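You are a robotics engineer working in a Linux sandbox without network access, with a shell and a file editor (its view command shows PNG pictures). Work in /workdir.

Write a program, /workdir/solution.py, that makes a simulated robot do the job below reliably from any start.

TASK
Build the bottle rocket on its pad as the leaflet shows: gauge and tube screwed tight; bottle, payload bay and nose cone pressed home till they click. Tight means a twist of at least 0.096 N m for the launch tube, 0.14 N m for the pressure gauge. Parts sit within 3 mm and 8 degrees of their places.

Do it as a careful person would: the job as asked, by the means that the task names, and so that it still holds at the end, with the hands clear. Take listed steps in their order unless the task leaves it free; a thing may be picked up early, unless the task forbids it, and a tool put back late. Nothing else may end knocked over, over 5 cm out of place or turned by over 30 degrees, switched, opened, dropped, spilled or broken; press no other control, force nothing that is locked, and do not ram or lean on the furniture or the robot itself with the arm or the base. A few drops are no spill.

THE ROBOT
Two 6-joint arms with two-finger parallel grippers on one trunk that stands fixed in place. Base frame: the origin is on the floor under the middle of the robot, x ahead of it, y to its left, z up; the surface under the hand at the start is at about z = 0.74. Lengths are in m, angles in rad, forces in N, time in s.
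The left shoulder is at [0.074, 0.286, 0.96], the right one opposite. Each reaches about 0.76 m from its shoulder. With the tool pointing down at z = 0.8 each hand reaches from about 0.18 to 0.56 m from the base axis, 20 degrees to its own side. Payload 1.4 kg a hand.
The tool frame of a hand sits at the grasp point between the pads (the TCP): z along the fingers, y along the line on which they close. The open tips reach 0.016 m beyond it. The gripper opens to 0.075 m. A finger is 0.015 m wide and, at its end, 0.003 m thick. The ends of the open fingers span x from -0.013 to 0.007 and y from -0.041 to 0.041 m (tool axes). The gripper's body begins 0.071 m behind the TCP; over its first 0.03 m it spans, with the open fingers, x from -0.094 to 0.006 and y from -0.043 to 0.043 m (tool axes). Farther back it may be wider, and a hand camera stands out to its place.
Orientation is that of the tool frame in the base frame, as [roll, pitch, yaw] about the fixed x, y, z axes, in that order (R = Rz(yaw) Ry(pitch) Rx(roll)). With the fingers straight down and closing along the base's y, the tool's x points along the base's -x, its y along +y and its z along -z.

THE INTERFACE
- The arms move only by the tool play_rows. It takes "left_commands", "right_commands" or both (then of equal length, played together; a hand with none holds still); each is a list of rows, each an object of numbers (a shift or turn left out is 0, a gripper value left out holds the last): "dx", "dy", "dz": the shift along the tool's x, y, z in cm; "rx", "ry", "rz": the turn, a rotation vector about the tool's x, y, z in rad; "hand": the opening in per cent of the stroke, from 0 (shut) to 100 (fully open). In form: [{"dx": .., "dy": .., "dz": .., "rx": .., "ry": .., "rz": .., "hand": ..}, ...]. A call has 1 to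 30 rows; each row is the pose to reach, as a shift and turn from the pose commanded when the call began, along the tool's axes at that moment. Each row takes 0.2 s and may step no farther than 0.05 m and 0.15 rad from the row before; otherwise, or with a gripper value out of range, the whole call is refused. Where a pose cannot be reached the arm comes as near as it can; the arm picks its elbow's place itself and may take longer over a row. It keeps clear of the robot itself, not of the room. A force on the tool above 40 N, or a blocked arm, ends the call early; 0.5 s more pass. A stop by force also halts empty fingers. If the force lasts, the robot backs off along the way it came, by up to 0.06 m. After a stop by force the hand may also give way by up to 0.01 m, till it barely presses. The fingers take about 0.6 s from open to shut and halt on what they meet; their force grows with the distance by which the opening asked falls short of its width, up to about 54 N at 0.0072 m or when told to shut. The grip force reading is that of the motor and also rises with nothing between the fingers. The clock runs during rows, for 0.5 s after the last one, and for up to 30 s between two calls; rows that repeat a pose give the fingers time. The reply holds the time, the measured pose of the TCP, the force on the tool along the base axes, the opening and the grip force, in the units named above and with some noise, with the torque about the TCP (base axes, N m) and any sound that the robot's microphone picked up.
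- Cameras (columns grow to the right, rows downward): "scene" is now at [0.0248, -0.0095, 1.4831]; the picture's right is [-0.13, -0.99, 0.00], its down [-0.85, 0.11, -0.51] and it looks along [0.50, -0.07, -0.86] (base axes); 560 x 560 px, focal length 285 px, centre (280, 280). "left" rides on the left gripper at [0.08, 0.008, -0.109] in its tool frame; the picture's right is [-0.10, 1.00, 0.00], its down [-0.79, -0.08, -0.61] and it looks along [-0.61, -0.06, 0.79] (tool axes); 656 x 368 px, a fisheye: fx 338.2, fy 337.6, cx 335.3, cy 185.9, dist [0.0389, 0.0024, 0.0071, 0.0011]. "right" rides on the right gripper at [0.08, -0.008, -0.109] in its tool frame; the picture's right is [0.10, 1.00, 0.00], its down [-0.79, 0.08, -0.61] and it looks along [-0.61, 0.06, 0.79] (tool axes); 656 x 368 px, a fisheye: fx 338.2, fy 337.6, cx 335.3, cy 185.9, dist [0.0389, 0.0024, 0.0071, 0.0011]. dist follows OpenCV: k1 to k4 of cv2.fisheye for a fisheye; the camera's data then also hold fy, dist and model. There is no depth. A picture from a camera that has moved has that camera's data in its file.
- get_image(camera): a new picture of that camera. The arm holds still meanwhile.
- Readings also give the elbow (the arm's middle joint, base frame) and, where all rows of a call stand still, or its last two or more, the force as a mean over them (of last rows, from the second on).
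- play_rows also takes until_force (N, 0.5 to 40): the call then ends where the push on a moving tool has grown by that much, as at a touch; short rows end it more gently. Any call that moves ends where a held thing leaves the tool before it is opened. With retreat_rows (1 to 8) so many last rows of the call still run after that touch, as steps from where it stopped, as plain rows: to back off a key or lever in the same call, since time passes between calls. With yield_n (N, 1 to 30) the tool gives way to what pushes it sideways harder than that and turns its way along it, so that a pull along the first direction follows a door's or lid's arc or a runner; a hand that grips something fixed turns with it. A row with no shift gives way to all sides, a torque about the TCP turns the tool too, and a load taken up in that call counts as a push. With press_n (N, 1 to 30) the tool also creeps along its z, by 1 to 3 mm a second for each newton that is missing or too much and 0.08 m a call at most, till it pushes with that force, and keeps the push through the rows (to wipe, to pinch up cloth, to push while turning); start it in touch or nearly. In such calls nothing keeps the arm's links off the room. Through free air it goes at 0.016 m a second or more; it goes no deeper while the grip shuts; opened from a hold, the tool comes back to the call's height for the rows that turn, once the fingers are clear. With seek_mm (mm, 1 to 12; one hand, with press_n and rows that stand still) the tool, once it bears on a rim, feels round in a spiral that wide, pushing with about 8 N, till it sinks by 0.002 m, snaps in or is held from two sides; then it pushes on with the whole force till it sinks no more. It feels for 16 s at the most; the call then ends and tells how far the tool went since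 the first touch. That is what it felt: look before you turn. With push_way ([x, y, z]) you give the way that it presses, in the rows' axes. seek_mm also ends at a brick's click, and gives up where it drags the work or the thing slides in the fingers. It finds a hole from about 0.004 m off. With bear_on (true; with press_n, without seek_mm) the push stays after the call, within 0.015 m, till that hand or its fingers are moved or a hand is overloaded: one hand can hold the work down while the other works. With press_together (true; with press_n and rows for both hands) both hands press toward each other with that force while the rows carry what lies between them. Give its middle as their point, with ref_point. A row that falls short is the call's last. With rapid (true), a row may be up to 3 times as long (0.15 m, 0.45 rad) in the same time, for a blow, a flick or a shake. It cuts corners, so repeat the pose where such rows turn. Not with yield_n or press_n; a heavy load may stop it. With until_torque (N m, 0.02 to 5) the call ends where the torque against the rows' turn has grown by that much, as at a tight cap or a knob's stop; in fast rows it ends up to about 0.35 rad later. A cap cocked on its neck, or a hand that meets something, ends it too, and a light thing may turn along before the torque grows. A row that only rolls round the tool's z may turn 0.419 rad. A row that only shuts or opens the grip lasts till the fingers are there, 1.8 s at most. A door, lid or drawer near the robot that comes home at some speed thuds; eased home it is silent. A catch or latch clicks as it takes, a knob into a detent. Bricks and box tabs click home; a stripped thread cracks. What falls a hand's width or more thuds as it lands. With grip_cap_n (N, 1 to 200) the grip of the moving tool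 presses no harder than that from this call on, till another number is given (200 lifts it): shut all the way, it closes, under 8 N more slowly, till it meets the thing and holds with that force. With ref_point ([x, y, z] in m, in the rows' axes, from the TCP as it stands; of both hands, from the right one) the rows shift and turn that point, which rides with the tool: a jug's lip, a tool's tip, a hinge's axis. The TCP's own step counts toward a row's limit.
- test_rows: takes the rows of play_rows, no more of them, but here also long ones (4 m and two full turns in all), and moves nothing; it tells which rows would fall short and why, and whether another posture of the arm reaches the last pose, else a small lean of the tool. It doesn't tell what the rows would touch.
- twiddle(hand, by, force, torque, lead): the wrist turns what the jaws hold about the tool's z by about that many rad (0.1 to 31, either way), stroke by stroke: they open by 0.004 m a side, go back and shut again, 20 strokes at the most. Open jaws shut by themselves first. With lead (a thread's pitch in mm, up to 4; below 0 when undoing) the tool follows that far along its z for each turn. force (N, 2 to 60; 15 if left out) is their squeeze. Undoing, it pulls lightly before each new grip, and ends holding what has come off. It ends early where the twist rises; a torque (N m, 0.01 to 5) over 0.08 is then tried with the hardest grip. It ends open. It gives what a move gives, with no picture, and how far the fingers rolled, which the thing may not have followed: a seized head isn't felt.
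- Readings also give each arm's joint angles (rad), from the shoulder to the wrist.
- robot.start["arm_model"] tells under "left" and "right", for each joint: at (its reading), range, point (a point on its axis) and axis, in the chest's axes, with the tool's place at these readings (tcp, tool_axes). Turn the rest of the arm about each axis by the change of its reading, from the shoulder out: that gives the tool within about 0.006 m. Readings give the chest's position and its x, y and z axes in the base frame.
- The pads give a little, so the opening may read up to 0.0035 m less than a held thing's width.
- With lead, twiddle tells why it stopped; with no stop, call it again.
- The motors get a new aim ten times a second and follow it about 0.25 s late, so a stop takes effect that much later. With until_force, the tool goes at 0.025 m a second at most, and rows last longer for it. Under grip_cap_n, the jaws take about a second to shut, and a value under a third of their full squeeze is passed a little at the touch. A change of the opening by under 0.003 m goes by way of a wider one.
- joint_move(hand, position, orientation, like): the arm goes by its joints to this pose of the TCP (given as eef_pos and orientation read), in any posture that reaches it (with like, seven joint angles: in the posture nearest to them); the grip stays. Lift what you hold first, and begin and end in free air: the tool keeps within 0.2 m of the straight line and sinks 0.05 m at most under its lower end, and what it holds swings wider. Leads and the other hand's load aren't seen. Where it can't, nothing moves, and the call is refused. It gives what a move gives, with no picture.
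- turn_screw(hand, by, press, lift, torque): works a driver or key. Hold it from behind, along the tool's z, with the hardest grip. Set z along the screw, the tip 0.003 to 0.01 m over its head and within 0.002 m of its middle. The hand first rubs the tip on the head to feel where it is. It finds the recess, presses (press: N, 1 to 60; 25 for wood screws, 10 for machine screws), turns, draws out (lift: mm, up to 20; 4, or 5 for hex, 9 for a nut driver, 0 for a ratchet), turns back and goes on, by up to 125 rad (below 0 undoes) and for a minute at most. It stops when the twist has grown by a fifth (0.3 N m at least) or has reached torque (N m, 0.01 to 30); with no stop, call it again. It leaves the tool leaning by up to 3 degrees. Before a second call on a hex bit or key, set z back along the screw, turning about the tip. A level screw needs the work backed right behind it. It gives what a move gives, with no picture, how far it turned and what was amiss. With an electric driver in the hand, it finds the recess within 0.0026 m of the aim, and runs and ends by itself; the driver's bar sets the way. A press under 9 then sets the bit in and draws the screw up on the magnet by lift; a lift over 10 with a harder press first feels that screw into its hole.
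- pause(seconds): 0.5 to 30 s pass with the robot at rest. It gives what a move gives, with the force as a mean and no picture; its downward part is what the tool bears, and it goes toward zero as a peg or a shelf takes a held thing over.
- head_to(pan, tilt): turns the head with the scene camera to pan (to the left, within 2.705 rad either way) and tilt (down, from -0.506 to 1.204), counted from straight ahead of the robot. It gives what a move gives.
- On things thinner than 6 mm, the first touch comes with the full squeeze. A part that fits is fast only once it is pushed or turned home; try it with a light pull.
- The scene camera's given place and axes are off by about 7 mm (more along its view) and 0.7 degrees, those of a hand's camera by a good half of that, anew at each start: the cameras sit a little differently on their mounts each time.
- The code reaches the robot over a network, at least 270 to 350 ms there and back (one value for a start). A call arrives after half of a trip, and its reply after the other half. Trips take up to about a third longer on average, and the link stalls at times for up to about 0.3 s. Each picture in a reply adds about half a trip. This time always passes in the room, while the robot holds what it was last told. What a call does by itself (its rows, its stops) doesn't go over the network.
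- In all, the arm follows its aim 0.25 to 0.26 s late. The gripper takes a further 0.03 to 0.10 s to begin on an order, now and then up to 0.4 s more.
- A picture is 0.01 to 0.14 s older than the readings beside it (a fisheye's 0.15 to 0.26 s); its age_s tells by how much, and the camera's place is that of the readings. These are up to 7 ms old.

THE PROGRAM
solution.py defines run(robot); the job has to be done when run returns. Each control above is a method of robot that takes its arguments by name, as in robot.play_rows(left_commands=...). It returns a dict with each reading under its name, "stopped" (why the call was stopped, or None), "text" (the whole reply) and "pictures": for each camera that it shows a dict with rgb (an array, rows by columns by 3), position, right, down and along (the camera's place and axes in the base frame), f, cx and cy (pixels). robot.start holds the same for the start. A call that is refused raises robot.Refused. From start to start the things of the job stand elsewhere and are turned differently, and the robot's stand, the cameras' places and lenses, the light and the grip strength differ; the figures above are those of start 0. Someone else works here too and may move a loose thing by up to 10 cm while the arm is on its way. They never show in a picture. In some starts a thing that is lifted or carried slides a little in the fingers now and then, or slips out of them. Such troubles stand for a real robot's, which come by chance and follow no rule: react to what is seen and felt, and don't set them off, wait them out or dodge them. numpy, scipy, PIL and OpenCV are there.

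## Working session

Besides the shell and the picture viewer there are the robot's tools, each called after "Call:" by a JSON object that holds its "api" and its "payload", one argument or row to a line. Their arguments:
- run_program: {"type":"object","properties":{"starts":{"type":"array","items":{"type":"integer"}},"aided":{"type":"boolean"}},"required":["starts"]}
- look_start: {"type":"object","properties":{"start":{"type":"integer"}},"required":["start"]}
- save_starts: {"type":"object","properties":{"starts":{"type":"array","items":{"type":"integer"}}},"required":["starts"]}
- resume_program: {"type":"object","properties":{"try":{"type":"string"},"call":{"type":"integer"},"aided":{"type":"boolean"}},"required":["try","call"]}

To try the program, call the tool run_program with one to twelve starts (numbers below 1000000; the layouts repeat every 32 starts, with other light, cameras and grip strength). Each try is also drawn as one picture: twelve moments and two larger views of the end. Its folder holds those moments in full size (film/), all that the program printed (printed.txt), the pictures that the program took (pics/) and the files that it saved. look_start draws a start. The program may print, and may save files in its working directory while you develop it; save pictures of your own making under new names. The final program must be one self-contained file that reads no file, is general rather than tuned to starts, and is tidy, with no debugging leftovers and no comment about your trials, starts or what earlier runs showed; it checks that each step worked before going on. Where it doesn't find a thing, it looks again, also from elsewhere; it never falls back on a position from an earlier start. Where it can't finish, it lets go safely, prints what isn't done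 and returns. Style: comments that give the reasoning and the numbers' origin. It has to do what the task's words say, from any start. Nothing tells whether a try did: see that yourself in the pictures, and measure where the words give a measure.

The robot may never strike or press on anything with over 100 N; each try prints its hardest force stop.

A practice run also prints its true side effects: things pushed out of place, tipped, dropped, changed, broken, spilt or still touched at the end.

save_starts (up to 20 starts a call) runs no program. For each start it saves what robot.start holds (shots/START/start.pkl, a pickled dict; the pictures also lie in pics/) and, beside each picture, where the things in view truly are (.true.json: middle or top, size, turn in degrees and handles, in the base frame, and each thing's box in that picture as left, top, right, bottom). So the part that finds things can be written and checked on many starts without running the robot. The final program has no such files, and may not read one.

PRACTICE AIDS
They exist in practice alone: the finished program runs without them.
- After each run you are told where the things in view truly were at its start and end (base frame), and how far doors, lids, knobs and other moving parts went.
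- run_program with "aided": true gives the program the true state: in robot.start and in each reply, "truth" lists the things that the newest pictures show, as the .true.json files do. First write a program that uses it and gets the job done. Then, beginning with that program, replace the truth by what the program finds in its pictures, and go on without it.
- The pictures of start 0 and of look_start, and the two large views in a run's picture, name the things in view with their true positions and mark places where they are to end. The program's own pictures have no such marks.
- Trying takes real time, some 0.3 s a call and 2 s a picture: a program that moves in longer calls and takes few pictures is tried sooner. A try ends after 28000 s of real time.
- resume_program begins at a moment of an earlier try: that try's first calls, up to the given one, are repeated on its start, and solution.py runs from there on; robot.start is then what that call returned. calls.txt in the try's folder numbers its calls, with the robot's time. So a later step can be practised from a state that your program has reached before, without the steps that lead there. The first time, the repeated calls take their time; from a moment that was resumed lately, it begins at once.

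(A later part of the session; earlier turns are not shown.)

```bash
cd /workdir && cat src/g_sight.py
```

```text
# ---------------------------------------------------------------------------
# Finding things and keeping track of them
# ---------------------------------------------------------------------------

# The colours by which each kind is sought, and the height and half width of that patch in mm.
# The large and striking come first, so that they are not taken for something smaller.
TELLTALES = dict(
    pad=(['green'], 22, 70), leaflet=(['green'], 41, 32), rack=(['wood', 'red'], 20, 55),
    stand=(['wood'], 20, 35), can=(['blue'], 35, 32), collar=(['yellow'], 28, 26),
    nose=(['red'], 45, 32), bay=(['white'], 22, 30), gauge=(['white', 'black'], 25, 20),
    chute=(['orange'], 22, 15), seal=(['black'], 5, 16), ballast=(['lead'], 12, 21),
    bottle=(['red'], 91, 22), tube=(['white'], 20, 14), fin=(['red'], 10, 22))
LEAFLET_PATCH = (0.143, 0.022, 0.041)       # its dark green picture of the rocket from above
FURNITURE = ('pad', 'leaflet', 'rack', 'stand')
# Scores of View.match(): enough from one picture, enough from several, and proof of absence.
SURE, SEEN, UNSEEN = 0.5, 0.33, -0.15
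AREA = (0.49, 0), (0.35, 0.7)       # the middle and the half sizes of where things are sought
first = operator.itemgetter(0)


def resting_poses(kind, fallen):
    """The ways in which a thing may stand or lie on a flat surface, its middle over the origin."""
    yaws = dict(can=np.arange(0, 90, 15), leaflet=np.arange(-115, -64, 5)).get(
        kind, np.arange(0, 360, 15) if kind in FURNITURE + ('fin',) else [0])
    turns = [rot_z(yaw * DEG) for yaw in yaws]
    if fallen and kind not in FURNITURE:
        if kind in ('gauge', 'collar', 'can', 'bottle', 'bay', 'ballast'):
            turns += [R @ rot_x(TURN / 2) for R in turns]
        rolls = dict(can=[45], fin=[0, 180], seal=[]).get(kind, [0])
        turns += [rot_z(yaw * DEG) @ rot_x(TURN / 4) @ rot_z(roll * DEG)
                  for yaw in range(0, 360, 20) for roll in rolls]
    shape = SHAPES[kind]
    return [frame([*-(R @ shape.centre)[:2], -(shape.corners @ R[2]).min()], R) for R in turns]


class World:
    def __init__(self, start, make_arm):
        self.state = state = Filter()
        self.arms = [make_arm(state, name, start) for name in ('left', 'right')]
        self.head = Node(state, None, camera_pose(start['pictures']['scene']))
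        self.head_camera = Node(state, self.head, np.eye(4), six(5, 5, 8, 0.5, 0.5, 0.5))
        self.table_colours = {}
        self.parts = parts = {kind: Thing(state, kind) for kind in TELLTALES
                              if kind not in ('tube', 'fin')}
        parts['socket'] = Thing(state, 'socket', parts['pad'], frame(SOCKET_PLACE),
                                six(1, 1, 0.3, 0, 0, 0))
        parts['stud'] = Thing(state, 'stud', parts['pad'], frame(STUD_PLACE), six(2, 2, 0.5, 0, 0, 0))
        parts['tube'] = Thing(state, 'tube', parts['stand'], STAND_HOLE, six(2, 2, 0.5, 1, 1, 0))
        self.fins = [Thing(state, 'fin', parts['rack'], slot, six(2, 1, 0.3, 1, 0.3, 1))
                     for slot in RACK_SLOTS]
        self.things = [*parts.values(), *self.fins]
        self.scores = {}
        self.footprint = []     # places where things have stood, which therefore are table

    def bodies(self, camera, without=()):
        return ([body for arm in self.arms for body in arm.bodies(camera) if body[2] not in without]
                + [(thing.shape, thing.pose(), thing) for thing in self.things
                   if thing.known() and thing not in without] + [(TRUNK, np.eye(4), None)])

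    def group(self, node):
        """A node with all that rides on it."""
        return [node] + [t for t in self.things if t is not node and t.found and t.rides_on(node)]

    def ground(self, p):
        """The height of what a loose thing would lie on at p."""
        pad = self.parts['pad']
        on_pad = pad.found and (abs(carry(inv(pad.local), p)[:2]) < pad.shape.high[:2]).all()
        return TABLE + PAD_TOP * on_pad

    def posture(self):
        return [(arm.q, arm.gap) for arm in self.arms], self.head.local

    def revisit(self, views):
        """Each of some views in turn, with the robot as it stood for that picture."""
        now = self.posture()
        for view in [*views, None]:
            joints, self.head.local = view.posture if view else now
            for arm, (arm.q, arm.gap) in zip(self.arms, joints):
                arm.correct(0)
            if view:
                yield view

    def study(self, picture, camera, focus=(), widely=False):
        """Learn from a picture. The things in focus are checked more closely than the rest,
        and sought anew if they are not where they were."""
        view = View(picture, camera, self.posture())
        self.table_colours[camera] = view.read_colours(self.bodies(camera),
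                                                       self.table_colours.get(camera))
        self.scores, hints, nodes = {}, {}, []
        fingers = camera.parent.fingers if widely and camera is not self.head_camera else []
        for node in fingers + self.things:
            if node in fingers or node.known() and self.worth_fitting(view, node, focus):
                if self.track(view, node, node in focus, hints):
                    nodes.append(node)
        self.fit(view, [n for n in nodes if n in fingers or n.known()], hints)
        for thing in focus:
            if not thing.found or not thing.built and self.scores.get(thing, 1) < SEEN and (
                    thing.kind in TELLTALES and thing.parent not in self.arms):
                self.find(thing, [view], SURE)
        return view

    @staticmethod
    def worth_fitting(view, thing, focus):
        middle = thing.middle()
        pixels = thing.shape.radius * view.scale(middle)
        near = any(t.rides_on(thing) for t in focus) or view.scale(middle) > 600 or not focus
        return thing.kind != 'leaflet' and near and pixels > 4 and view.shows(view.project(middle), -0.7 * pixels)

    def pixel_spread(self, view, node, X, own=False):
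        """The covariance of where X shows in the picture; with own, from the node's place alone."""
        J = view.slopes(np.array([X, X]), np.eye(2)) @ (node.jacobian() - view.camera.jacobian())
        at = node.at if own else slice(None)
        return J[:, at] @ self.state.P[at, at] @ J[:, at].T

    def track(self, view, node, closely, hints):
        """Check by its colours where a node shows. Returns whether its edges should be fitted."""
        X = carry(node.pose(), node.shape.centre)
        loose = isinstance(node, Thing) and not isinstance(node.parent, Thing)
        if isinstance(node, Thing) and not (loose or closely):
            if np.trace(self.pixel_spread(view, node, X, own=True)) < 3 ** 2:
                return True
        spread = self.pixel_spread(view, node, X)
        reach = 3 * math.sqrt(np.linalg.eigvalsh(spread)[1]) + 3 + loose * 0.012 * view.scale(X)
        group = self.group(node)
        score, share, shift, noise = view.match([(n.shape, n.pose(), n) for n in group],
                                                self.bodies(view.camera, group), min(reach, 70))
        if shift is None or share < 0.2:
            return False
        if share > 0.4:
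            self.scores[node] = score
        if score < 0.15:
            if isinstance(node, Thing) and node.parent is None and score < UNSEEN and share > 0.7:
                self.lose(node)
            return score > -0.1 and np.trace(spread) < 3 ** 2
        if loose and shift @ np.linalg.solve(spread + noise, shift) > 3.5 ** 2:
            node.blur(six(15, 15, 0, 0, 0, 5) if node.parent is None else six(8, 1, 8, 1, 8, 1))
        hints[node] = node.shape.centre, view.project(X) + shift, noise
        return True

    @staticmethod
    def lose(thing):
        thing.last_place = thing.place()
        thing.parent, thing.found, thing.built = None, False, False

    def trial(self, view, thing, T, reach, detail=26):
        """How well a thing shows within reach of the pose T: the score, its weight as evidence,
        the best pose, and a hint for fit()."""
        group, X = self.group(thing), carry(T, thing.shape.centre)
        pixels = view.scale(X) * thing.shape.radius
        if not view.shows(view.project(X), -0.5 * pixels):
            return 0, 0, T, None
        score, share, shift, noise = view.match(
            [(n.shape, T @ inv(thing.pose()) @ n.pose(), None) for n in group],
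            self.bodies(view.camera, group), reach * view.scale(X) + 2, detail)
        if shift is None or share < (0.3 if thing.kind in FURNITURE else 0.5):
            return 0, 0, T, None
        uv = view.project(X) + shift
        return (score, share * min(1, pixels / 16), shifted(T, view.on_plane(uv, X[2]) - X),
                (thing.shape.centre, uv, noise))

    def free(self, thing, T):
        """Whether a thing could be at T without reaching deep into another."""
        points = carry(T, np.vstack([thing.shape.skin, thing.shape.centre]))
        return all(t.shape.distance(carry(inv(t.pose()), points)).min() > -0.005
                   for t in self.things if t.known() and not t.rides_on(thing))

    def sightings(self, view, thing, fallen):
        """The poses, with their scores, in which a thing would best explain patches of its colour."""
        colours, height, half = TELLTALES[thing.kind]
        poses, reach = resting_poses(thing.kind, fallen), min(0.5 * thing.shape.radius + 0.01, 0.07)
        others = self.bodies(view.camera, self.group(thing))
        for uv in self.patches(view, others, colours, height * MM, half * MM):
            floor = TABLE if thing.kind in FURNITURE else self.ground(view.on_plane(uv, TABLE + 0.02))
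            tried = []
            for T in poses:
                patch = carry(T, LEAFLET_PATCH if thing.kind == 'leaflet' else thing.shape.centre)
                up = patch[2] if fallen else height * MM
                T = shifted(T, [*(view.on_plane(uv, floor + up) - patch)[:2], floor])
                tried.append(self.trial(view, thing, T, reach, 16))
            T = max(tried, key=first)[2]
            score, weight, T, _ = max(
                (self.trial(view, thing, swung(T, carry(T, thing.shape.centre), rot_z(yaw * DEG)),
                            0.3 * reach) for yaw in ((0, -5, 5) if len(poses) > 1 else (0,))), key=first)
            if score > 0.05 and (abs(T[:2, 3] - AREA[0]) < AREA[1]).all() and (
                    thing.kind in FURNITURE or self.free(thing, T)):
                yield score * weight ** 0.3, T

    def find(self, thing, views, needed=SEEN, fallen=True):
        """Put a thing where some views agree best that it is. Returns whether there is such a place."""

        def poll(T):
            votes = [self.trial(view, thing, T, 0.008) for view in self.revisit(views)]
            scores, weights = np.array([vote[:2] for vote in votes]).T
            return scores @ weights / (weights.sum() + 0.1), votes

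        poses = [thing.pose()] * thing.found
        polls = [poll(T) for T in poses]
        if not polls or polls[0][0] < SURE + 0.1:
            for _, T in sorted((sighting for view in self.revisit(views)
                                for sighting in self.sightings(view, thing, fallen)), key=first)[::-1]:
                apart = [norm(offset(T, P) / six(15, 15, 15, 30, 30, 30)) for P in poses]
                if len(poses) < 6 and min(apart, default=9) > 1:
                    poses.append(T)
                    polls.append(poll(T))
        score, votes = max(polls, key=first, default=(-1, None))
        self.polls = [(round(float(s), 2), T[:2, 3].round(2).tolist()) for (s, _), T in zip(polls, poses)] #DEV
        if thing.kind == 'leaflet':
            needed *= 0.5       # its print and the wall behind it cost it half of its score
        if thing.found and (score < needed or score < polls[0][0] + 0.1):
            if polls[0][0] < UNSEEN:
                self.lose(thing)
            return thing.found
        if score < needed:
            return False
        T = max(votes, key=lambda vote: vote[0] * vote[1])[2]
        if len(resting_poses(thing.kind, fallen)) > 1:
            turned = [swung(T, T[:3, 3], rot_z(yaw * DEG)) for yaw in (0, -3, 3, -7, 7)]
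            (score, votes), T = max(((poll(T), T) for T in turned), key=lambda p: p[0][0])
        thing.put(None, T, six(30, 30, 0.1, 0, 0, 8) if abs(T[2, 2]) > 0.99 else six(30, 30, 1.5, 4, 4, 12),
                  carry(T, thing.shape.centre))
        thing.found, self.scores[thing] = True, score
        for view, (fits, _, _, hint) in zip(self.revisit(views), votes):
            if fits > SEEN / 2:
                self.fit(view, self.group(thing), {thing: hint})
        self.footprint.append(thing.place()[:2])
        return True

    @staticmethod
    def patches(view, bodies, colours, height, half):
        """The pixels of up to three patches of these colours that no known body accounts for."""
        cell = max(0.004, half / 4)
        xy = grid(np.subtract(*AREA) - 0.03, (np.add(AREA[1], 0.03) * 2 / cell).astype(int), cell)
        uv = view.project(np.dstack([xy, np.full(xy.shape[:2], TABLE + height)]))
        like = np.max([view.like(COLOURS.index(c), uv) for c in colours], 0) * view.shows(uv)
        likely = like > 0.3
        like[likely] -= view.like(view.cast(bodies, uv[likely])[3], uv[likely])
        like = np.float32(np.maximum(like, 0) * likely)
        inner, outer = (cv2.GaussianBlur(like, (0, 0), k * half / cell) for k in (0.55, 1.5))
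        contrast = inner - outer
        peaks = (contrast >= cv2.dilate(contrast, np.ones((7, 7)))) & (contrast > 0.08)
        return uv[peaks][np.argsort(-contrast[peaks])[:3]]

    def fit(self, view, nodes, hints):
        """Update the filter with the nodes' edges, seeking them ever nearer to where they should be."""
        if not nodes:
            return
        state, total, samples = self.state, np.zeros(len(self.state.P)), {}
        for i, reach in enumerate((0, 8, 5, 3, 2, 2)):
            if i in (1, 3):
                samples = view.outlines(nodes, self.bodies(view.camera))
            H, b, camera = np.zeros_like(state.P), np.zeros_like(total), view.camera.jacobian()
            for node in nodes:
                A, g = self.evidence(view, node, samples.get(node), hints.get(node), reach)
                J = node.jacobian() - camera
                H += J.T @ A @ J
                b += J.T @ g
            P = np.linalg.solve(np.eye(len(H)) + state.P @ H, state.P)
            step = P @ (b + H @ total) - total
            state.correct(step)
            total += step
        state.P = (P + P.T) / 2

    @staticmethod
    def evidence(view, node, samples, hint, reach):
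        """What the picture says of a node's twist against the camera: information matrix and vector."""
        T = node.pose()
        A, g = np.zeros((6, 6)), np.zeros(6)
        if samples and len(samples[0]) > 5:
            edges, colours, side = samples
            X, uv, normal, _ = view.edge_places(T, edges)
            miss, quality = view.find_edges(uv, normal, colours, reach)
            noise = 0.3 * reach
            weight = quality / (1 + (miss / noise) ** 2) ** 1.5 / noise ** 2
            # Blur makes an outline seem up to 0.4 pixels too wide or narrow all round.
            rows = np.c_[view.slopes(X, normal), side]
            A, g = rows.T * weight @ rows, rows.T @ (weight * miss)
            share = A[:6, 6] / (A[6, 6] + 0.4 ** -2)
            A, g = A[:6, :6] - np.outer(share, A[6, :6]), g[:6] - share * g[6]
        if hint:
            X = carry(T, hint[0])
            rows = view.slopes(np.array([X, X]), np.eye(2))
            weighted = np.linalg.solve(hint[2], rows)
            A, g = A + rows.T @ weighted, g + weighted.T @ (hint[1] - view.project(X))
        # However many edges agree, the model's own errors set a floor to what they can tell.
        X = carry(T, node.shape.centre)
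        ray = X - view.camera.place()
        across, turn = 0.15 * MM + 0.3 / view.scale(X), 0.1 * DEG + 0.2 * MM / node.shape.radius
        floor = pose_twists(X, onto(UP, ray)) * [across, across, across + 0.002 * norm(ray), *[turn] * 3]
        damp = np.linalg.inv(np.eye(6) + A @ floor @ floor.T)
        return damp @ A, damp @ g
```

```bash
cd /workdir && cat src/h_space.py src/i_arm.py src/k_job.py dev.py off.py build.py sv.py
```

```text
# ---------------------------------------------------------------------------
# Keeping clear of things
# ---------------------------------------------------------------------------

ROOMY = 0.035       # clearances are not told apart beyond this
STROKE = 0.075      # the gripper's full opening


def finger_balls():
    """Balls (x, y, z, radius) that fill the finger on the +y side."""
    balls = []
    for z in (13.7, 8, 1, -7, -15, -24, -34, -45, -55):
        front, back, inner, outer, thin = (np.interp(-z, -FINGER[:, 0], c) for c in FINGER.T[1:])
        for share in np.linspace(0, 1, math.ceil((front - back) / (9 - min(z, 0) / 8)) + 1):
            r = (outer + share * (thin - outer) - inner) / 2
            balls.append((front - r + share * (back - front + 2 * r), inner + r, z, r))
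    return np.array(balls) * MM


FINGER_BALLS = finger_balls()
# The gripper's body, its motor, the camera and its stalk; all are 4 mm larger than life.
HAND_BALLS = np.array(
    [(x, y, -84, 22) for x in (-78, -56, -32, -10) for y in (-38, -13, 13, 38)]
    + [(-44, 0, z, 42) for z in (-125, -160)] + [(80, y, -110, 19) for y in (-7, 7)]
    + [(x, 0, -128 + x / 5, 12) for x in (5, 25, 45, 62)]) * MM


def hand_balls(gap):
    finger = FINGER_BALLS + [0, gap / 2, 0, 0]
    return np.vstack([HAND_BALLS, finger, finger * [1, -1, 1, 1]])


def link_balls(points):
    """Balls along the forearm and the wrist."""
    share = np.linspace(0, 1, 6)[:, None]
    line = points[..., 2:3, :] * (1 - share) + points[..., 3:4, :] * share
    line = np.concatenate([line, points[..., 4:5, :]], -2)
    return np.concatenate([line, np.full(line.shape[:-1] + (1,), 0.055)], -1)


def placed(T, balls):
    centres = carry(T, balls[:, :3])
    return np.concatenate([centres, np.broadcast_to(balls[:, 3:], centres.shape[:-1] + (1,))], -1)


class Space:
    """What one arm has to keep clear of."""

    def __init__(self, world, arm, ignore=(), loaded=False, other_arm=True):
        self.arm = arm
        self.solids = [(inv(t.pose()), t.shape) for t in world.things if t.known()
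                       and not any(t.rides_on(n) for n in (*ignore, *world.arms))] + [(np.eye(4), TRUNK)]
        self.load = np.vstack([np.zeros((0, 4))] + [np.pad(carry(t.local, t.shape.skin), ((0, 0), (0, 1)))
                                                    for t in world.things if loaded and t.parent is arm])
        other = world.arms[world.arms[0] is arm]
        self.other = np.vstack([link_balls(other.points), placed(other.tool, HAND_BALLS[::3]),
                                [[*other.tool[:3, 3], 0.05]]]) if other_arm else np.zeros((0, 4))

    def clearance(self, q, gap):
        """How far the arm stays from everything, for each of a stack of joint readings."""
        points, _, tool = self.arm.chain(q)
        balls = np.concatenate([link_balls(points),
                                placed(tool, np.vstack([hand_balls(gap), self.load]))], 1)
        centres, radii = balls[..., :3].reshape(-1, 3), balls[..., 3].ravel()
        room = np.minimum(centres[:, 2] - radii - TABLE, ROOMY)
        for T, shape in self.solids:
            middle = carry(inv(T), shape.centre)
            near = np.flatnonzero(centres[:, 2] - radii < middle[2] + shape.radius + ROOMY)
            near = near[norm(centres[near] - middle) - radii[near] < shape.radius + ROOMY]
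            if len(near):
                room[near] = np.minimum(room[near], shape.distance(carry(T, centres[near])) - radii[near])
        room = room.reshape(len(q), -1).min(1)
        coarse = balls[:, ::3]
        if len(self.other):
            apart = norm(coarse[:, :, None, :3] - self.other[:, :3]) - self.other[:, 3] - 0.02
            room = np.minimum(room, (apart.min(2) - coarse[..., 3]).min(1))
        # The arm's own foot is a column 0.05 m in radius under its shoulder.
        camera = carry(tool, HAND_BALLS[18, :3]) - shoulder(self.arm.side)
        return np.minimum(room, np.where(camera[:, 2] < 0.08, norm(camera[:, :2]) - 0.07, ROOMY))

    def sweep(self, a, b):
        """Joint readings from a to b, close enough together for nothing to slip between them."""
        return np.linspace(a, b, 2 + int(self.length(a, b) / 0.008))

    @staticmethod
    def length(a, b):
        """About how far the hand's farthest point goes; the figures are each joint's lever."""
        return norm((a - b) * [0.5, 0.5, 0.4, 0.24, 0.18, 0.12])

    def stops(self, start, goal):
        """Where a path may turn: above and behind both of its ends, and high over the table."""
        arm, poses = self.arm, []
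        for q in (start, goal):
            T = arm.chain(q)[2]
            back, home = -T[:3, 2], -level(q[0])
            poses += [shifted(T, way * far) for far in (0.03, 0.07, 0.13, 0.2)
                      for way in (UP, back, unit(UP + home), unit(UP + 3 * home))]
        for bearing in np.linspace(start[0], goal[0], 3):
            poses += [frame(shoulder(arm.side) + out * level(bearing) + up * UP, pointing(bearing, tilt))
                      for out, up, tilt in ((0.3, 0, 0.1), (0.45, 0.03, 0.55), (0.33, 0.17, 0.5),
                                            (0.48, 0.17, 0.9))]
        stops = arm.solve(np.array(poses))
        return np.vstack([start, goal, stops[slack(stops) > 0.03]])

    def path(self, goal, gap):
        """The shortest way by some stops that keeps clear, as closely spaced joint readings."""
        stops = self.stops(self.arm.q, goal)
        ends, at_ends = self.arm.chain(stops[:2])[2][:, :3, 3], self.clearance(stops[:2], gap)

        def spare(q, wanted):
            """Near its ends a path can't be asked for more room than the ends have."""
            away = norm(self.arm.chain(q)[2][:, None, :3, 3] - ends)
            asked = at_ends - 0.0015 + wanted * 10 * np.maximum(away - 0.05, 0)
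            return self.clearance(q, gap) - np.minimum(wanted, asked.min(1))

        for wanted in (0.025, 0.008):
            cost = self.length(stops[:, None], stops) + 0.03
            bad = spare(stops, wanted) < 0
            cost[bad] = cost[:, bad] = 0
            proved = set()
            for _ in range(120):
                _, before = dijkstra(cost, indices=1, return_predecessors=True)
                if before[0] < 0:
                    break
                route = [0]
                while route[-1] != 1:
                    route.append(before[route[-1]])
                legs = list(zip(route, route[1:]))
                for i, j in legs:
                    if (i, j) not in proved and spare(self.sweep(stops[i], stops[j]), wanted).min() < 0:
                        cost[i, j] = cost[j, i] = 0
                        break
                    proved.add((i, j))
                else:
                    return np.vstack([self.sweep(stops[i], stops[j])[1:] for i, j in legs])
        raise Trouble(f'no clear way for the {self.arm.name} arm')


# ---------------------------------------------------------------------------
# Moving an arm
# ---------------------------------------------------------------------------

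class Arm(ArmModel):
    """The poses given to these methods are where the tool is to be in truth."""

    def __init__(self, robot, state, name, start):
        super().__init__(state, name, start)
        self.robot = robot
        self.command = self.reading
        self.lead = np.zeros(6)     # what is added to a command, against sag and friction
        self.opening = STROKE
        self.parked = False
        self.stopped, self.heard = None, ''

    def play(self, commands, **options):
        """Play poses as the motors count them. Returns False if that was stopped on the way."""
        self.parked = False
        for first in range(0, len(commands), 30):
            batch = commands[first:first + 30]
            steps = inv(self.command) @ np.array(batch)
            rows = [dict(zip(('dx', 'dy', 'dz', 'rx', 'ry', 'rz', 'hand'),
                             map(float, (*100 * D[:3, 3], *rotvec(D), 100 * self.opening / STROKE))))
                    for D in steps]
            reply = self.robot.play_rows(**{f'{self.name}_commands': rows}, **options)
            self.read(reply)
            self.command = batch[-1]
            self.heard += str(reply.get('heard') or '')
            self.stopped = reply['stopped'] or ('out of reach' in reply['text'] and 'out of reach')
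            if self.stopped:
                self.command = self.reading
                return False
        return True

    def follow(self, q, pace=0.045, hold=0, **options):
        """Go along joint readings, at most pace (one figure, or one for each) in a row's time."""
        poses = np.concatenate([[self.command], nudged(forward(self.side, q)[2], self.lead)])
        steps = inv(poses[:-1]) @ poses[1:]
        pace = np.broadcast_to(pace, len(q))
        # A row may step 0.05 m and 0.15 rad; slow rows turn more slowly too.
        time = np.r_[0, np.cumsum(np.maximum(
            norm(steps[:, :3, 3]) / pace, norm(rotvec(steps)) / np.minimum(0.13, 8 * pace)) + 1e-9)]
        commands = []
        for t in np.linspace(0, time[-1], math.ceil(time[-1]) + 1)[1:]:
            i = min(np.searchsorted(time, t), len(q)) - 1
            share = (t - time[i]) / (time[i + 1] - time[i])
            commands.append(nudged(poses[i], share * offset(poses[i], poses[i + 1])))
        return self.play(commands + commands[-1:] * hold, **options)

    def reach(self, poses):
        q = self.solve(np.array(poses))
        if slack(q).min() < 0:
            raise Trouble(f'out of the {self.name} arm\'s reach')
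        return q

    def line(self, T, pace=0.015):
        """Go straight to T."""
        if not self.follow(self.reach([T]), pace):
            raise Trouble(f'the {self.name} arm was stopped: {self.stopped}')

    def settle(self, T, across=0.001, along=0.002, tries=4):
        """Go straight to T, and correct until the readings agree: across and along the upright."""
        self.line(T)
        for _ in range(tries):
            miss = offset(self.tool, T)
            if norm(miss[:2]) < across and abs(miss[2]) < along and norm(miss[3:]) < 0.012:
                return
            self.lead = np.clip(self.lead + 0.9 * miss, -LEAD_LIMIT, LEAD_LIMIT)
            self.line(T)

    def grip(self, opening, squeeze=None):
        """Open to so many m, or, with a squeeze in N, shut on what is there."""
        self.opening = min(opening, STROKE)
        self.play([self.command] * (6 if squeeze else 2), **({'grip_cap_n': squeeze} if squeeze else {}))

    def ease(self):
        """Stop pushing against whatever the hand has met."""
        self.line(self.tool)


LEAD_LIMIT = six(10, 10, 14, 2, 2, 2)       # more than sag and friction call for


# ---------------------------------------------------------------------------
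# The job
# ---------------------------------------------------------------------------

class Handler:
    """Looking and moving about."""

    def __init__(self, robot):
        self.robot = robot
        self.world = World(robot.start, functools.partial(Arm, robot))
        self.arms, self.parts = self.world.arms, self.world.parts

    def look(self, arm, *focus, widely=False):
        picture = self.robot.get_image(camera=arm.name)['pictures'][arm.name]
        return self.world.study(picture, arm.camera, focus, widely)

    def look_from_above(self):
        for arm in self.arms:
            self.park(arm)
        picture = self.robot.get_image(camera='scene')['pictures']['scene']
        self.world.head.local = camera_pose(picture)
        return self.world.study(picture, self.world.head_camera)

    def travel(self, arm, T):
        """Go to T by a clear way, the other arm having made room."""
        self.park(self.arms[self.arms[0] is arm])
        self.move(arm, T)

    def move(self, arm, T):
        space = Space(self.world, arm, loaded=True)
        gap = max(arm.gap, arm.opening)
        q = space.path(arm.reach([T])[0], gap)
        arm.lead = np.array([0, 0, SAG, 0, 0, 0])
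        if not arm.follow(q, np.clip(0.005 + 1.2 * space.clearance(q, gap), 0.008, 0.045)):
            raise Trouble(f'the {arm.name} arm was stopped: {arm.stopped}')

    def park(self, arm):
        if not arm.parked:
            self.move(arm, self.post(arm, 65, 0.27, 1.0, 10, 65))
            arm.parked = True

    @staticmethod
    def post(arm, bearing, out, z, tilt, facing):
        """A pose by bearing and distance from the shoulder; degrees count to the arm's own side."""
        place = shoulder(arm.side) + out * level(arm.side * bearing * DEG)
        return frame([*place[:2], z], pointing(arm.side * facing * DEG, tilt * DEG))

    def survey(self):
        """Find everything. Seeing the same things from many postures also tells the arms' errors."""
        world = self.world
        self.polls = {} #DEV
        self.robot.head_to(pan=0, tilt=0.95)
        views = [self.look_from_above()]
        for arm, post in itertools.product(self.arms, SURVEY):
            for kind in LANDMARKS:
                if not self.parts[kind].found:
                    world.find(self.parts[kind], views[-1:], SURE, fallen=False)
            self.travel(arm, self.post(arm, *post))
            views.append(self.look(arm, widely=True))
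        for kind in TELLTALES:
            if kind in self.parts and self.parts[kind].parent is None:
                world.find(self.parts[kind], views, SEEN / 2, fallen=False)
                self.polls[kind] = world.polls #DEV


SAG = 0.003
LANDMARKS = ('pad', 'rack', 'stand', 'can', 'collar', 'nose')
SURVEY = [(45, 0.2, 0.97, 0, 20), (15, 0.38, 0.97, 4, -60), (-30, 0.43, 0.97, 12, -55),
          (0, 0.36, 1.0, 28, -5), (-15, 0.32, 0.97, 0, 10), (-45, 0.2, 0.97, 0, 5)]


class Job(Handler):
    def work(self):
        self.survey()


# ------------------------------- development only -------------------------------
import pickle, time, os, sys, traceback
np.set_printoptions(precision=1, suppress=True, linewidth=220)
NAMES={'launch pad':'pad','neck seal':'seal','release collar':'collar','fin can':'can','rocket fin':'fin','ballast weight':'ballast','rolled parachute':'chute','launch tube':'tube','rocket bottle':'bottle','payload bay':'bay','nose cone':'nose','pressure gauge':'gauge','fin holder':'rack','bottle holder':'stand'}
def snapshot(w):
    M=w.state.members; d=[]
    for m in M:
        e={k:v for k,v in m.__dict__.items() if k not in('state','parent','shape','robot','fingers','camera','at')}
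        if hasattr(m,'parent'): e['parent']=M.index(m.parent) if m.parent else None
        d.append(e)
    return dict(members=d,P=np.float32(w.state.P),colours={M.index(k):v for k,v in w.table_colours.items()},footprint=w.footprint)
def restore(w,s):
    M=w.state.members; w.state.P=np.float64(s['P']); w.table_colours={M[k]:v for k,v in s['colours'].items()}; w.footprint=s['footprint']
    for m,e in zip(M,s['members']):
        m.__dict__.update(e)
        if 'parent' in e: m.parent=None if e['parent'] is None else M[e['parent']]
class Tap:
    def __init__(s,robot,n=0): s.robot=robot; s.start=robot.start; s.Refused=robot.Refused; s.n=n; s.truth=None; s.moves=open('moves.pkl','wb'); s.clock=0
    def __getattr__(s,k):
        def call(**kw):
            r=getattr(s.robot,k)(**kw); s.n+=1; s.clock=r.get('clock',s.clock)
            if k=='get_image': s.truth=r.get('truth')
            if r.get('stopped') or r.get('heard') or 'out of reach' in r['text']:
                extra=[l for l in r['text'].split('\n') if not l.startswith(('clock','left_','right_','chest','head','truth','left joints','right joints','stops so far'))]
                print(f'   [{s.n}]',' '.join(extra)[:230])
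            return r
        return call
TAP=None; RESUME=None; STOP=None
def note(*a): print(f'[{TAP.n}]' if TAP else '',*a,flush=True)
_study=World.study
def study(w,picture,camera,focus=(),widely=False):
    if TAP is None: return _study(w,picture,camera,focus,widely)
    pickle.dump(dict(n=TAP.n,world=snapshot(w),pic={k:v for k,v in picture.items() if k!='rgb'},camera=w.state.members.index(camera),focus=[w.state.members.index(t) for t in focus],search=widely,truth=TAP.truth),LOOKS); LOOKS.flush()
    t=time.process_time(); had=[x for x in w.things if x.found]; v=_study(w,picture,camera,focus,widely); CPU[0]+=time.process_time()-t
    s=f"look {'scene' if camera is w.head_camera else camera.parent.name[0]}"
    for x in w.things:
        if x in focus or x.found!=(x in had):
            s+=f" | {x.kind}{'' if x.found else ' LOST'} {w.scores.get(x,np.nan):.2f}"
            c=[t for t in TAP.truth or [] if NAMES.get(t['name'])==x.kind]
            if c and x.known():
                p=x.middle()+(x.pose()[:3,0]*.01 if x.kind=='pad' else 0); t=min(c,key=lambda t:norm(p-t['centre'])); e=(p-t['centre'])*1e3
                if x.kind in('pad','rack','stand'): e[2]=0
                s+=f" e{e} t{lean(x.pose())/DEG:.0f}/{t['tilt']}"
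    if '|' in s: note(s)
    return v
World.study=study
_play=Arm.play
def play(a,commands,**o):
    r=_play(a,commands,**o)
    if TAP: pickle.dump(dict(n=TAP.n,arm=a.name,rows=len(commands),cmd=commands[-1],read=a.reading,tool=a.tool,q=a.q,lead=a.lead,force=a.force,moment=a.moment,gap=a.gap,opt=o,stopped=a.stopped),TAP.moves); TAP.moves.flush()
    return r
Arm.play=play
def mark(job):
    if TAP: pickle.dump(dict(n=TAP.n,world=snapshot(job.world)),MARKS); MARKS.flush()
def loadall(fn):
    f=open(fn,'rb'); out=[]
    while True:
        try: out.append(pickle.load(f))
        except EOFError: return out
CPU=[0]
def run(robot):
    global TAP,LOOKS,MARKS
    LOOKS=open('looks.pkl','wb'); MARKS=open('marks.pkl','wb'); TAP=Tap(robot,RESUME[1] if RESUME else 0); start=robot.start
    if RESUME:
        import glob
        TAP.start=dict(start,pictures=pickle.load(open('/workdir/shots/0/start.pkl','rb'))['pictures'])
    job=Job(TAP)
    if RESUME:
        restore(job.world,[m for m in loadall(f'/workdir/runs/{RESUME[0]}/marks.pkl') if m['n']==RESUME[1]][-1]['world']); job.survey=lambda:None
    try: (STOP or Job.work)(job)
    except Exception: traceback.print_exc(file=sys.stdout)
    note(f'clock {TAP.clock:.0f} cpu {time.process_time():.0f} vision {CPU[0]:.0f}')
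# offline helpers: exec'd on top of the program's source
import sys,pickle,json,time,os,glob
sys.path.insert(0,'/workdir')
import build as _b
open('/tmp/sol.py','w').write(_b.source(upto=os.environ.get('UPTO','z')))
exec(compile(open('/tmp/sol.py').read(),'/tmp/sol.py','exec'))
from mont import mont
np.set_printoptions(precision=2,suppress=True,linewidth=200)
NAMES={'launch pad':'pad','neck seal':'seal','release collar':'collar','fin can':'can','rocket fin':'fin','ballast weight':'ballast','rolled parachute':'chute','launch tube':'tube','rocket bottle':'bottle','payload bay':'bay','nose cone':'nose','pressure gauge':'gauge','fin holder':'rack','bottle holder':'stand'}
def truepose(t):
    n=NAMES[t['name']]; R=rot_z(t['yaw']*DEG); p=np.array([*t['centre'][:2],t['foot_top_z'][0]])
    if n=='pad': p=p-R@[0.010,0,0]
    if n=='fin': p=p-R@[0.0275,0,0]
    return n,frame(p,R)
def layout(i):
    import tab; T=tab.things(i%32); out={}
    for k,t in T.items():
        if k!='fins': n,P=truepose(t); out[n]=P
    if 'rack' not in out:
        P=[truepose(t)[1] for t in T['fins']]
        out['rack']=frame([*(np.mean([p[:3,3] for p in P],0)+P[0][:3,0]*.0255)[:2],TABLE],P[0][:3,:3])
    P=out['tube']; out['stand']=frame([*(P[:3,3]-P[:3,0]*.05)[:2],TABLE],P[:3,:3]@rot_z(TURN/2))
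    return out
def overlay(w,view,zoom=1,crop=None,gamma=.8):
    im=(255*(np.clip(view.rgb[:,:,::-1],0,255)/255.)**gamma).astype(np.uint8)
    o=np.zeros(2)
    if crop: o=np.array(crop[:2]); im=im[crop[1]:crop[3],crop[0]:crop[2]]
    im=cv2.resize(im,None,fx=zoom,fy=zoom,interpolation=cv2.INTER_CUBIC)
    nodes=[t for t in w.things if t.known()]+(view.camera.parent.fingers if view.camera is not w.head_camera else [])
    for n,(e,c,s) in view.outlines(nodes,w.bodies(view.camera)).items():
        for p,cc in zip(view.project(carry(n.pose(),e[:,:3])),c):
            cv2.circle(im,tuple((((p-o+.5)*zoom-.5)*16).astype(int).tolist()),int(6+4*zoom),(255,255,0) if cc[0]!=cc[1] else (255,0,255),-1,cv2.LINE_AA,4)
    return im
_d=open('/workdir/dev.py').read()
exec(_d[_d.index('def snapshot'):_d.index('class Tap')]); exec(_d[_d.index('def loadall'):_d.index('CPU=[0]')])
from PIL import Image
class FakeRobot:
    def __init__(s,i=0): s.start=pickle.load(open(f'/workdir/shots/{i}/start.pkl','rb'))
def rundir(r):
    return glob.glob(f'/workdir/runs/{r}')[0] if '_' in str(r) else sorted(glob.glob(f'/workdir/runs/{int(r):03d}_*'))[0]
def newworld():
    r=FakeRobot(); return World(r.start,functools.partial(Arm,r))
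def picture(d,l,w):
    cam=w.state.members[l['camera']]; name='scene' if cam is w.head_camera else cam.parent.name
    return dict(l['pic'],rgb=np.array(Image.open(picfiles(d).get(l['n'],f"{d}/pics/000_{name}.png")).convert('RGB'))),cam
@functools.lru_cache(None)
def picfiles(d):
    calls=[int(x.split()[0]) for x in open(d+'/calls.txt') if 'get_image' in x]
    fs=sorted((f for f in glob.glob(d+'/pics/*.png') if not os.path.basename(f).startswith('000')),key=lambda f:int(os.path.basename(f).split('_')[0]))
    return dict(zip(calls[::-1],fs[::-1]))
def replay(d,l,w=None):
    """restore the world before a logged look, and redo it"""
    w=w or newworld(); restore(w,l['world']); p,cam=picture(d,l,w); M=w.state.members
    return w,w.study(p,cam,[M[k] for k in l['focus']],l['search'])
def setread(w,l):
    M=w.state.members
    for a in w.arms:
        e=l['world']['members'][M.index(a)]; T=e['reading']
        a.read({f'{a.name}_eef_pos':T[:3,3],f'{a.name}_orientation':Rotation.from_matrix(T[:3,:3]).as_euler('xyz'),f'{a.name}_finger_gap':e['gap'],f'{a.name}_wrist_force':e['force'],f'{a.name}_moment':e['moment']})
    w.head.local=l['world']['members'][M.index(w.head)]['local']
def note(*a): pass
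def rerun(d,each=None):
    """redo the survey of a run with the present code"""
    L=loadall(d+'/looks.pkl'); r=FakeRobot(); r.head_to=lambda **k:None; j=Job(r); w=j.world; M=w.state.members; it=iter(L); j.views=[]
    for a in w.arms: a.camera.local=L[0]['world']['members'][M.index(a.camera)]['local']
    def look(arm=None,*focus,widely=False):
        l=next(it); setread(w,l); p,cam=picture(d,l,w); v=w.study(p,cam,focus,widely); j.views.append(v)
        if each: each(w,v,l)
        return v
    j.look=j.look_from_above=look; j.travel=j.park=lambda *a,**k:None; j.survey()
    return j
def errors(w,i):
    L=layout(i); out={}
    for k,T in L.items():
        t=w.parts[k]
        out[k]=(t.place()-T[:3,3])*1e3 if t.known() else None
    return out
def load(d):
    i=int(d.split('start')[1]); w=newworld(); restore(w,pickle.load(open(f'/workdir/worlds/{i%32}.pkl','rb'))); V=[]
    for l in loadall(d+'/looks.pkl')[:13]:
        setread(w,l); p,cam=picture(d,l,w); v=View(p,cam,w.posture()); v.read_colours(w.bodies(cam),w.table_colours.get(cam)); V.append(v)
    return i,w,V
import sys,glob,re,os
def source(dev=True,upto='z'):
    out=''
    for f in sorted(glob.glob('/workdir/src/[a-z]_*.py')):
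        if os.path.basename(f)[0]>upto: continue
        out+=open(f).read()
    out=out.replace('#SHADES\n',open('/workdir/src/shades.txt').read())
    if not dev: out=''.join(l for l in out.splitlines(True) if '#DEV' not in l)
    return out
if __name__=='__main__':
    final='final' in sys.argv
    s=source(not final)
    if not final:
        s+=open('/workdir/dev.py').read()
        for extra in sys.argv[1:]: s+=open(extra).read()
    open('/workdir/solution.py','w').write(s); compile(s,'solution.py','exec'); print(len(s.splitlines()),'lines')
exec(open('/workdir/off.py').read())
from multiprocessing import Pool
def one(d):
    i=int(d.split('start')[1]); j=rerun(d); w=j.world; E=errors(w,i); m=np.median([e for e in E.values() if e is not None],0)
    s=f'{d[-11:]:>11} off {m[:2].round(0)} '
    for k,e in E.items():
        p=j.polls.get(k,[]); p=sorted(p,reverse=True); best=p[0][0] if p else -1
        rival=max([x[0] for x in p[1:] if norm(np.subtract(x[1],p[0][1]))>.03],default=0)
        if e is None: s+=f' {k}:MISSING{p}'
        elif norm(e-m)>7 or (k!='tube' and (best<.45 or rival>best-.2)): s+=f' {k}:{(e-m)[:2].round(0)} {best}/{rival}'+(f'{p[1][1]}' if rival>best-.2 and len(p)>1 else '')
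    l=w.parts['leaflet']; s+=f" leaf {l.found} {l.place()[:2].round(2)} {heading(l.pose()[:3,0])/DEG:.0f} {j.polls['leaflet'][0][0] if j.polls['leaflet'] else ''}"
    v=next(w.revisit(j.views[:1])); im=overlay(w,v,1)[130:400,60:500]
    pickle.dump(snapshot(w),open(f'/workdir/worlds/{i%32}.pkl','wb'))
    return s,im
os.makedirs('worlds',exist_ok=True)
ds=[d for p in sys.argv[1:] for d in sorted(glob.glob(f'/workdir/runs/{p}*'))]
with Pool(2) as P: R=P.map(one,ds)
for s,_ in R: print(s)
ims=[im for _,im in R][:12]; ims+=[ims[0]*0]*(-len(ims)%3)
cv2.imwrite('v/a.png',np.vstack([np.hstack(ims[k:k+3]) for k in range(0,len(ims),3)]))
```

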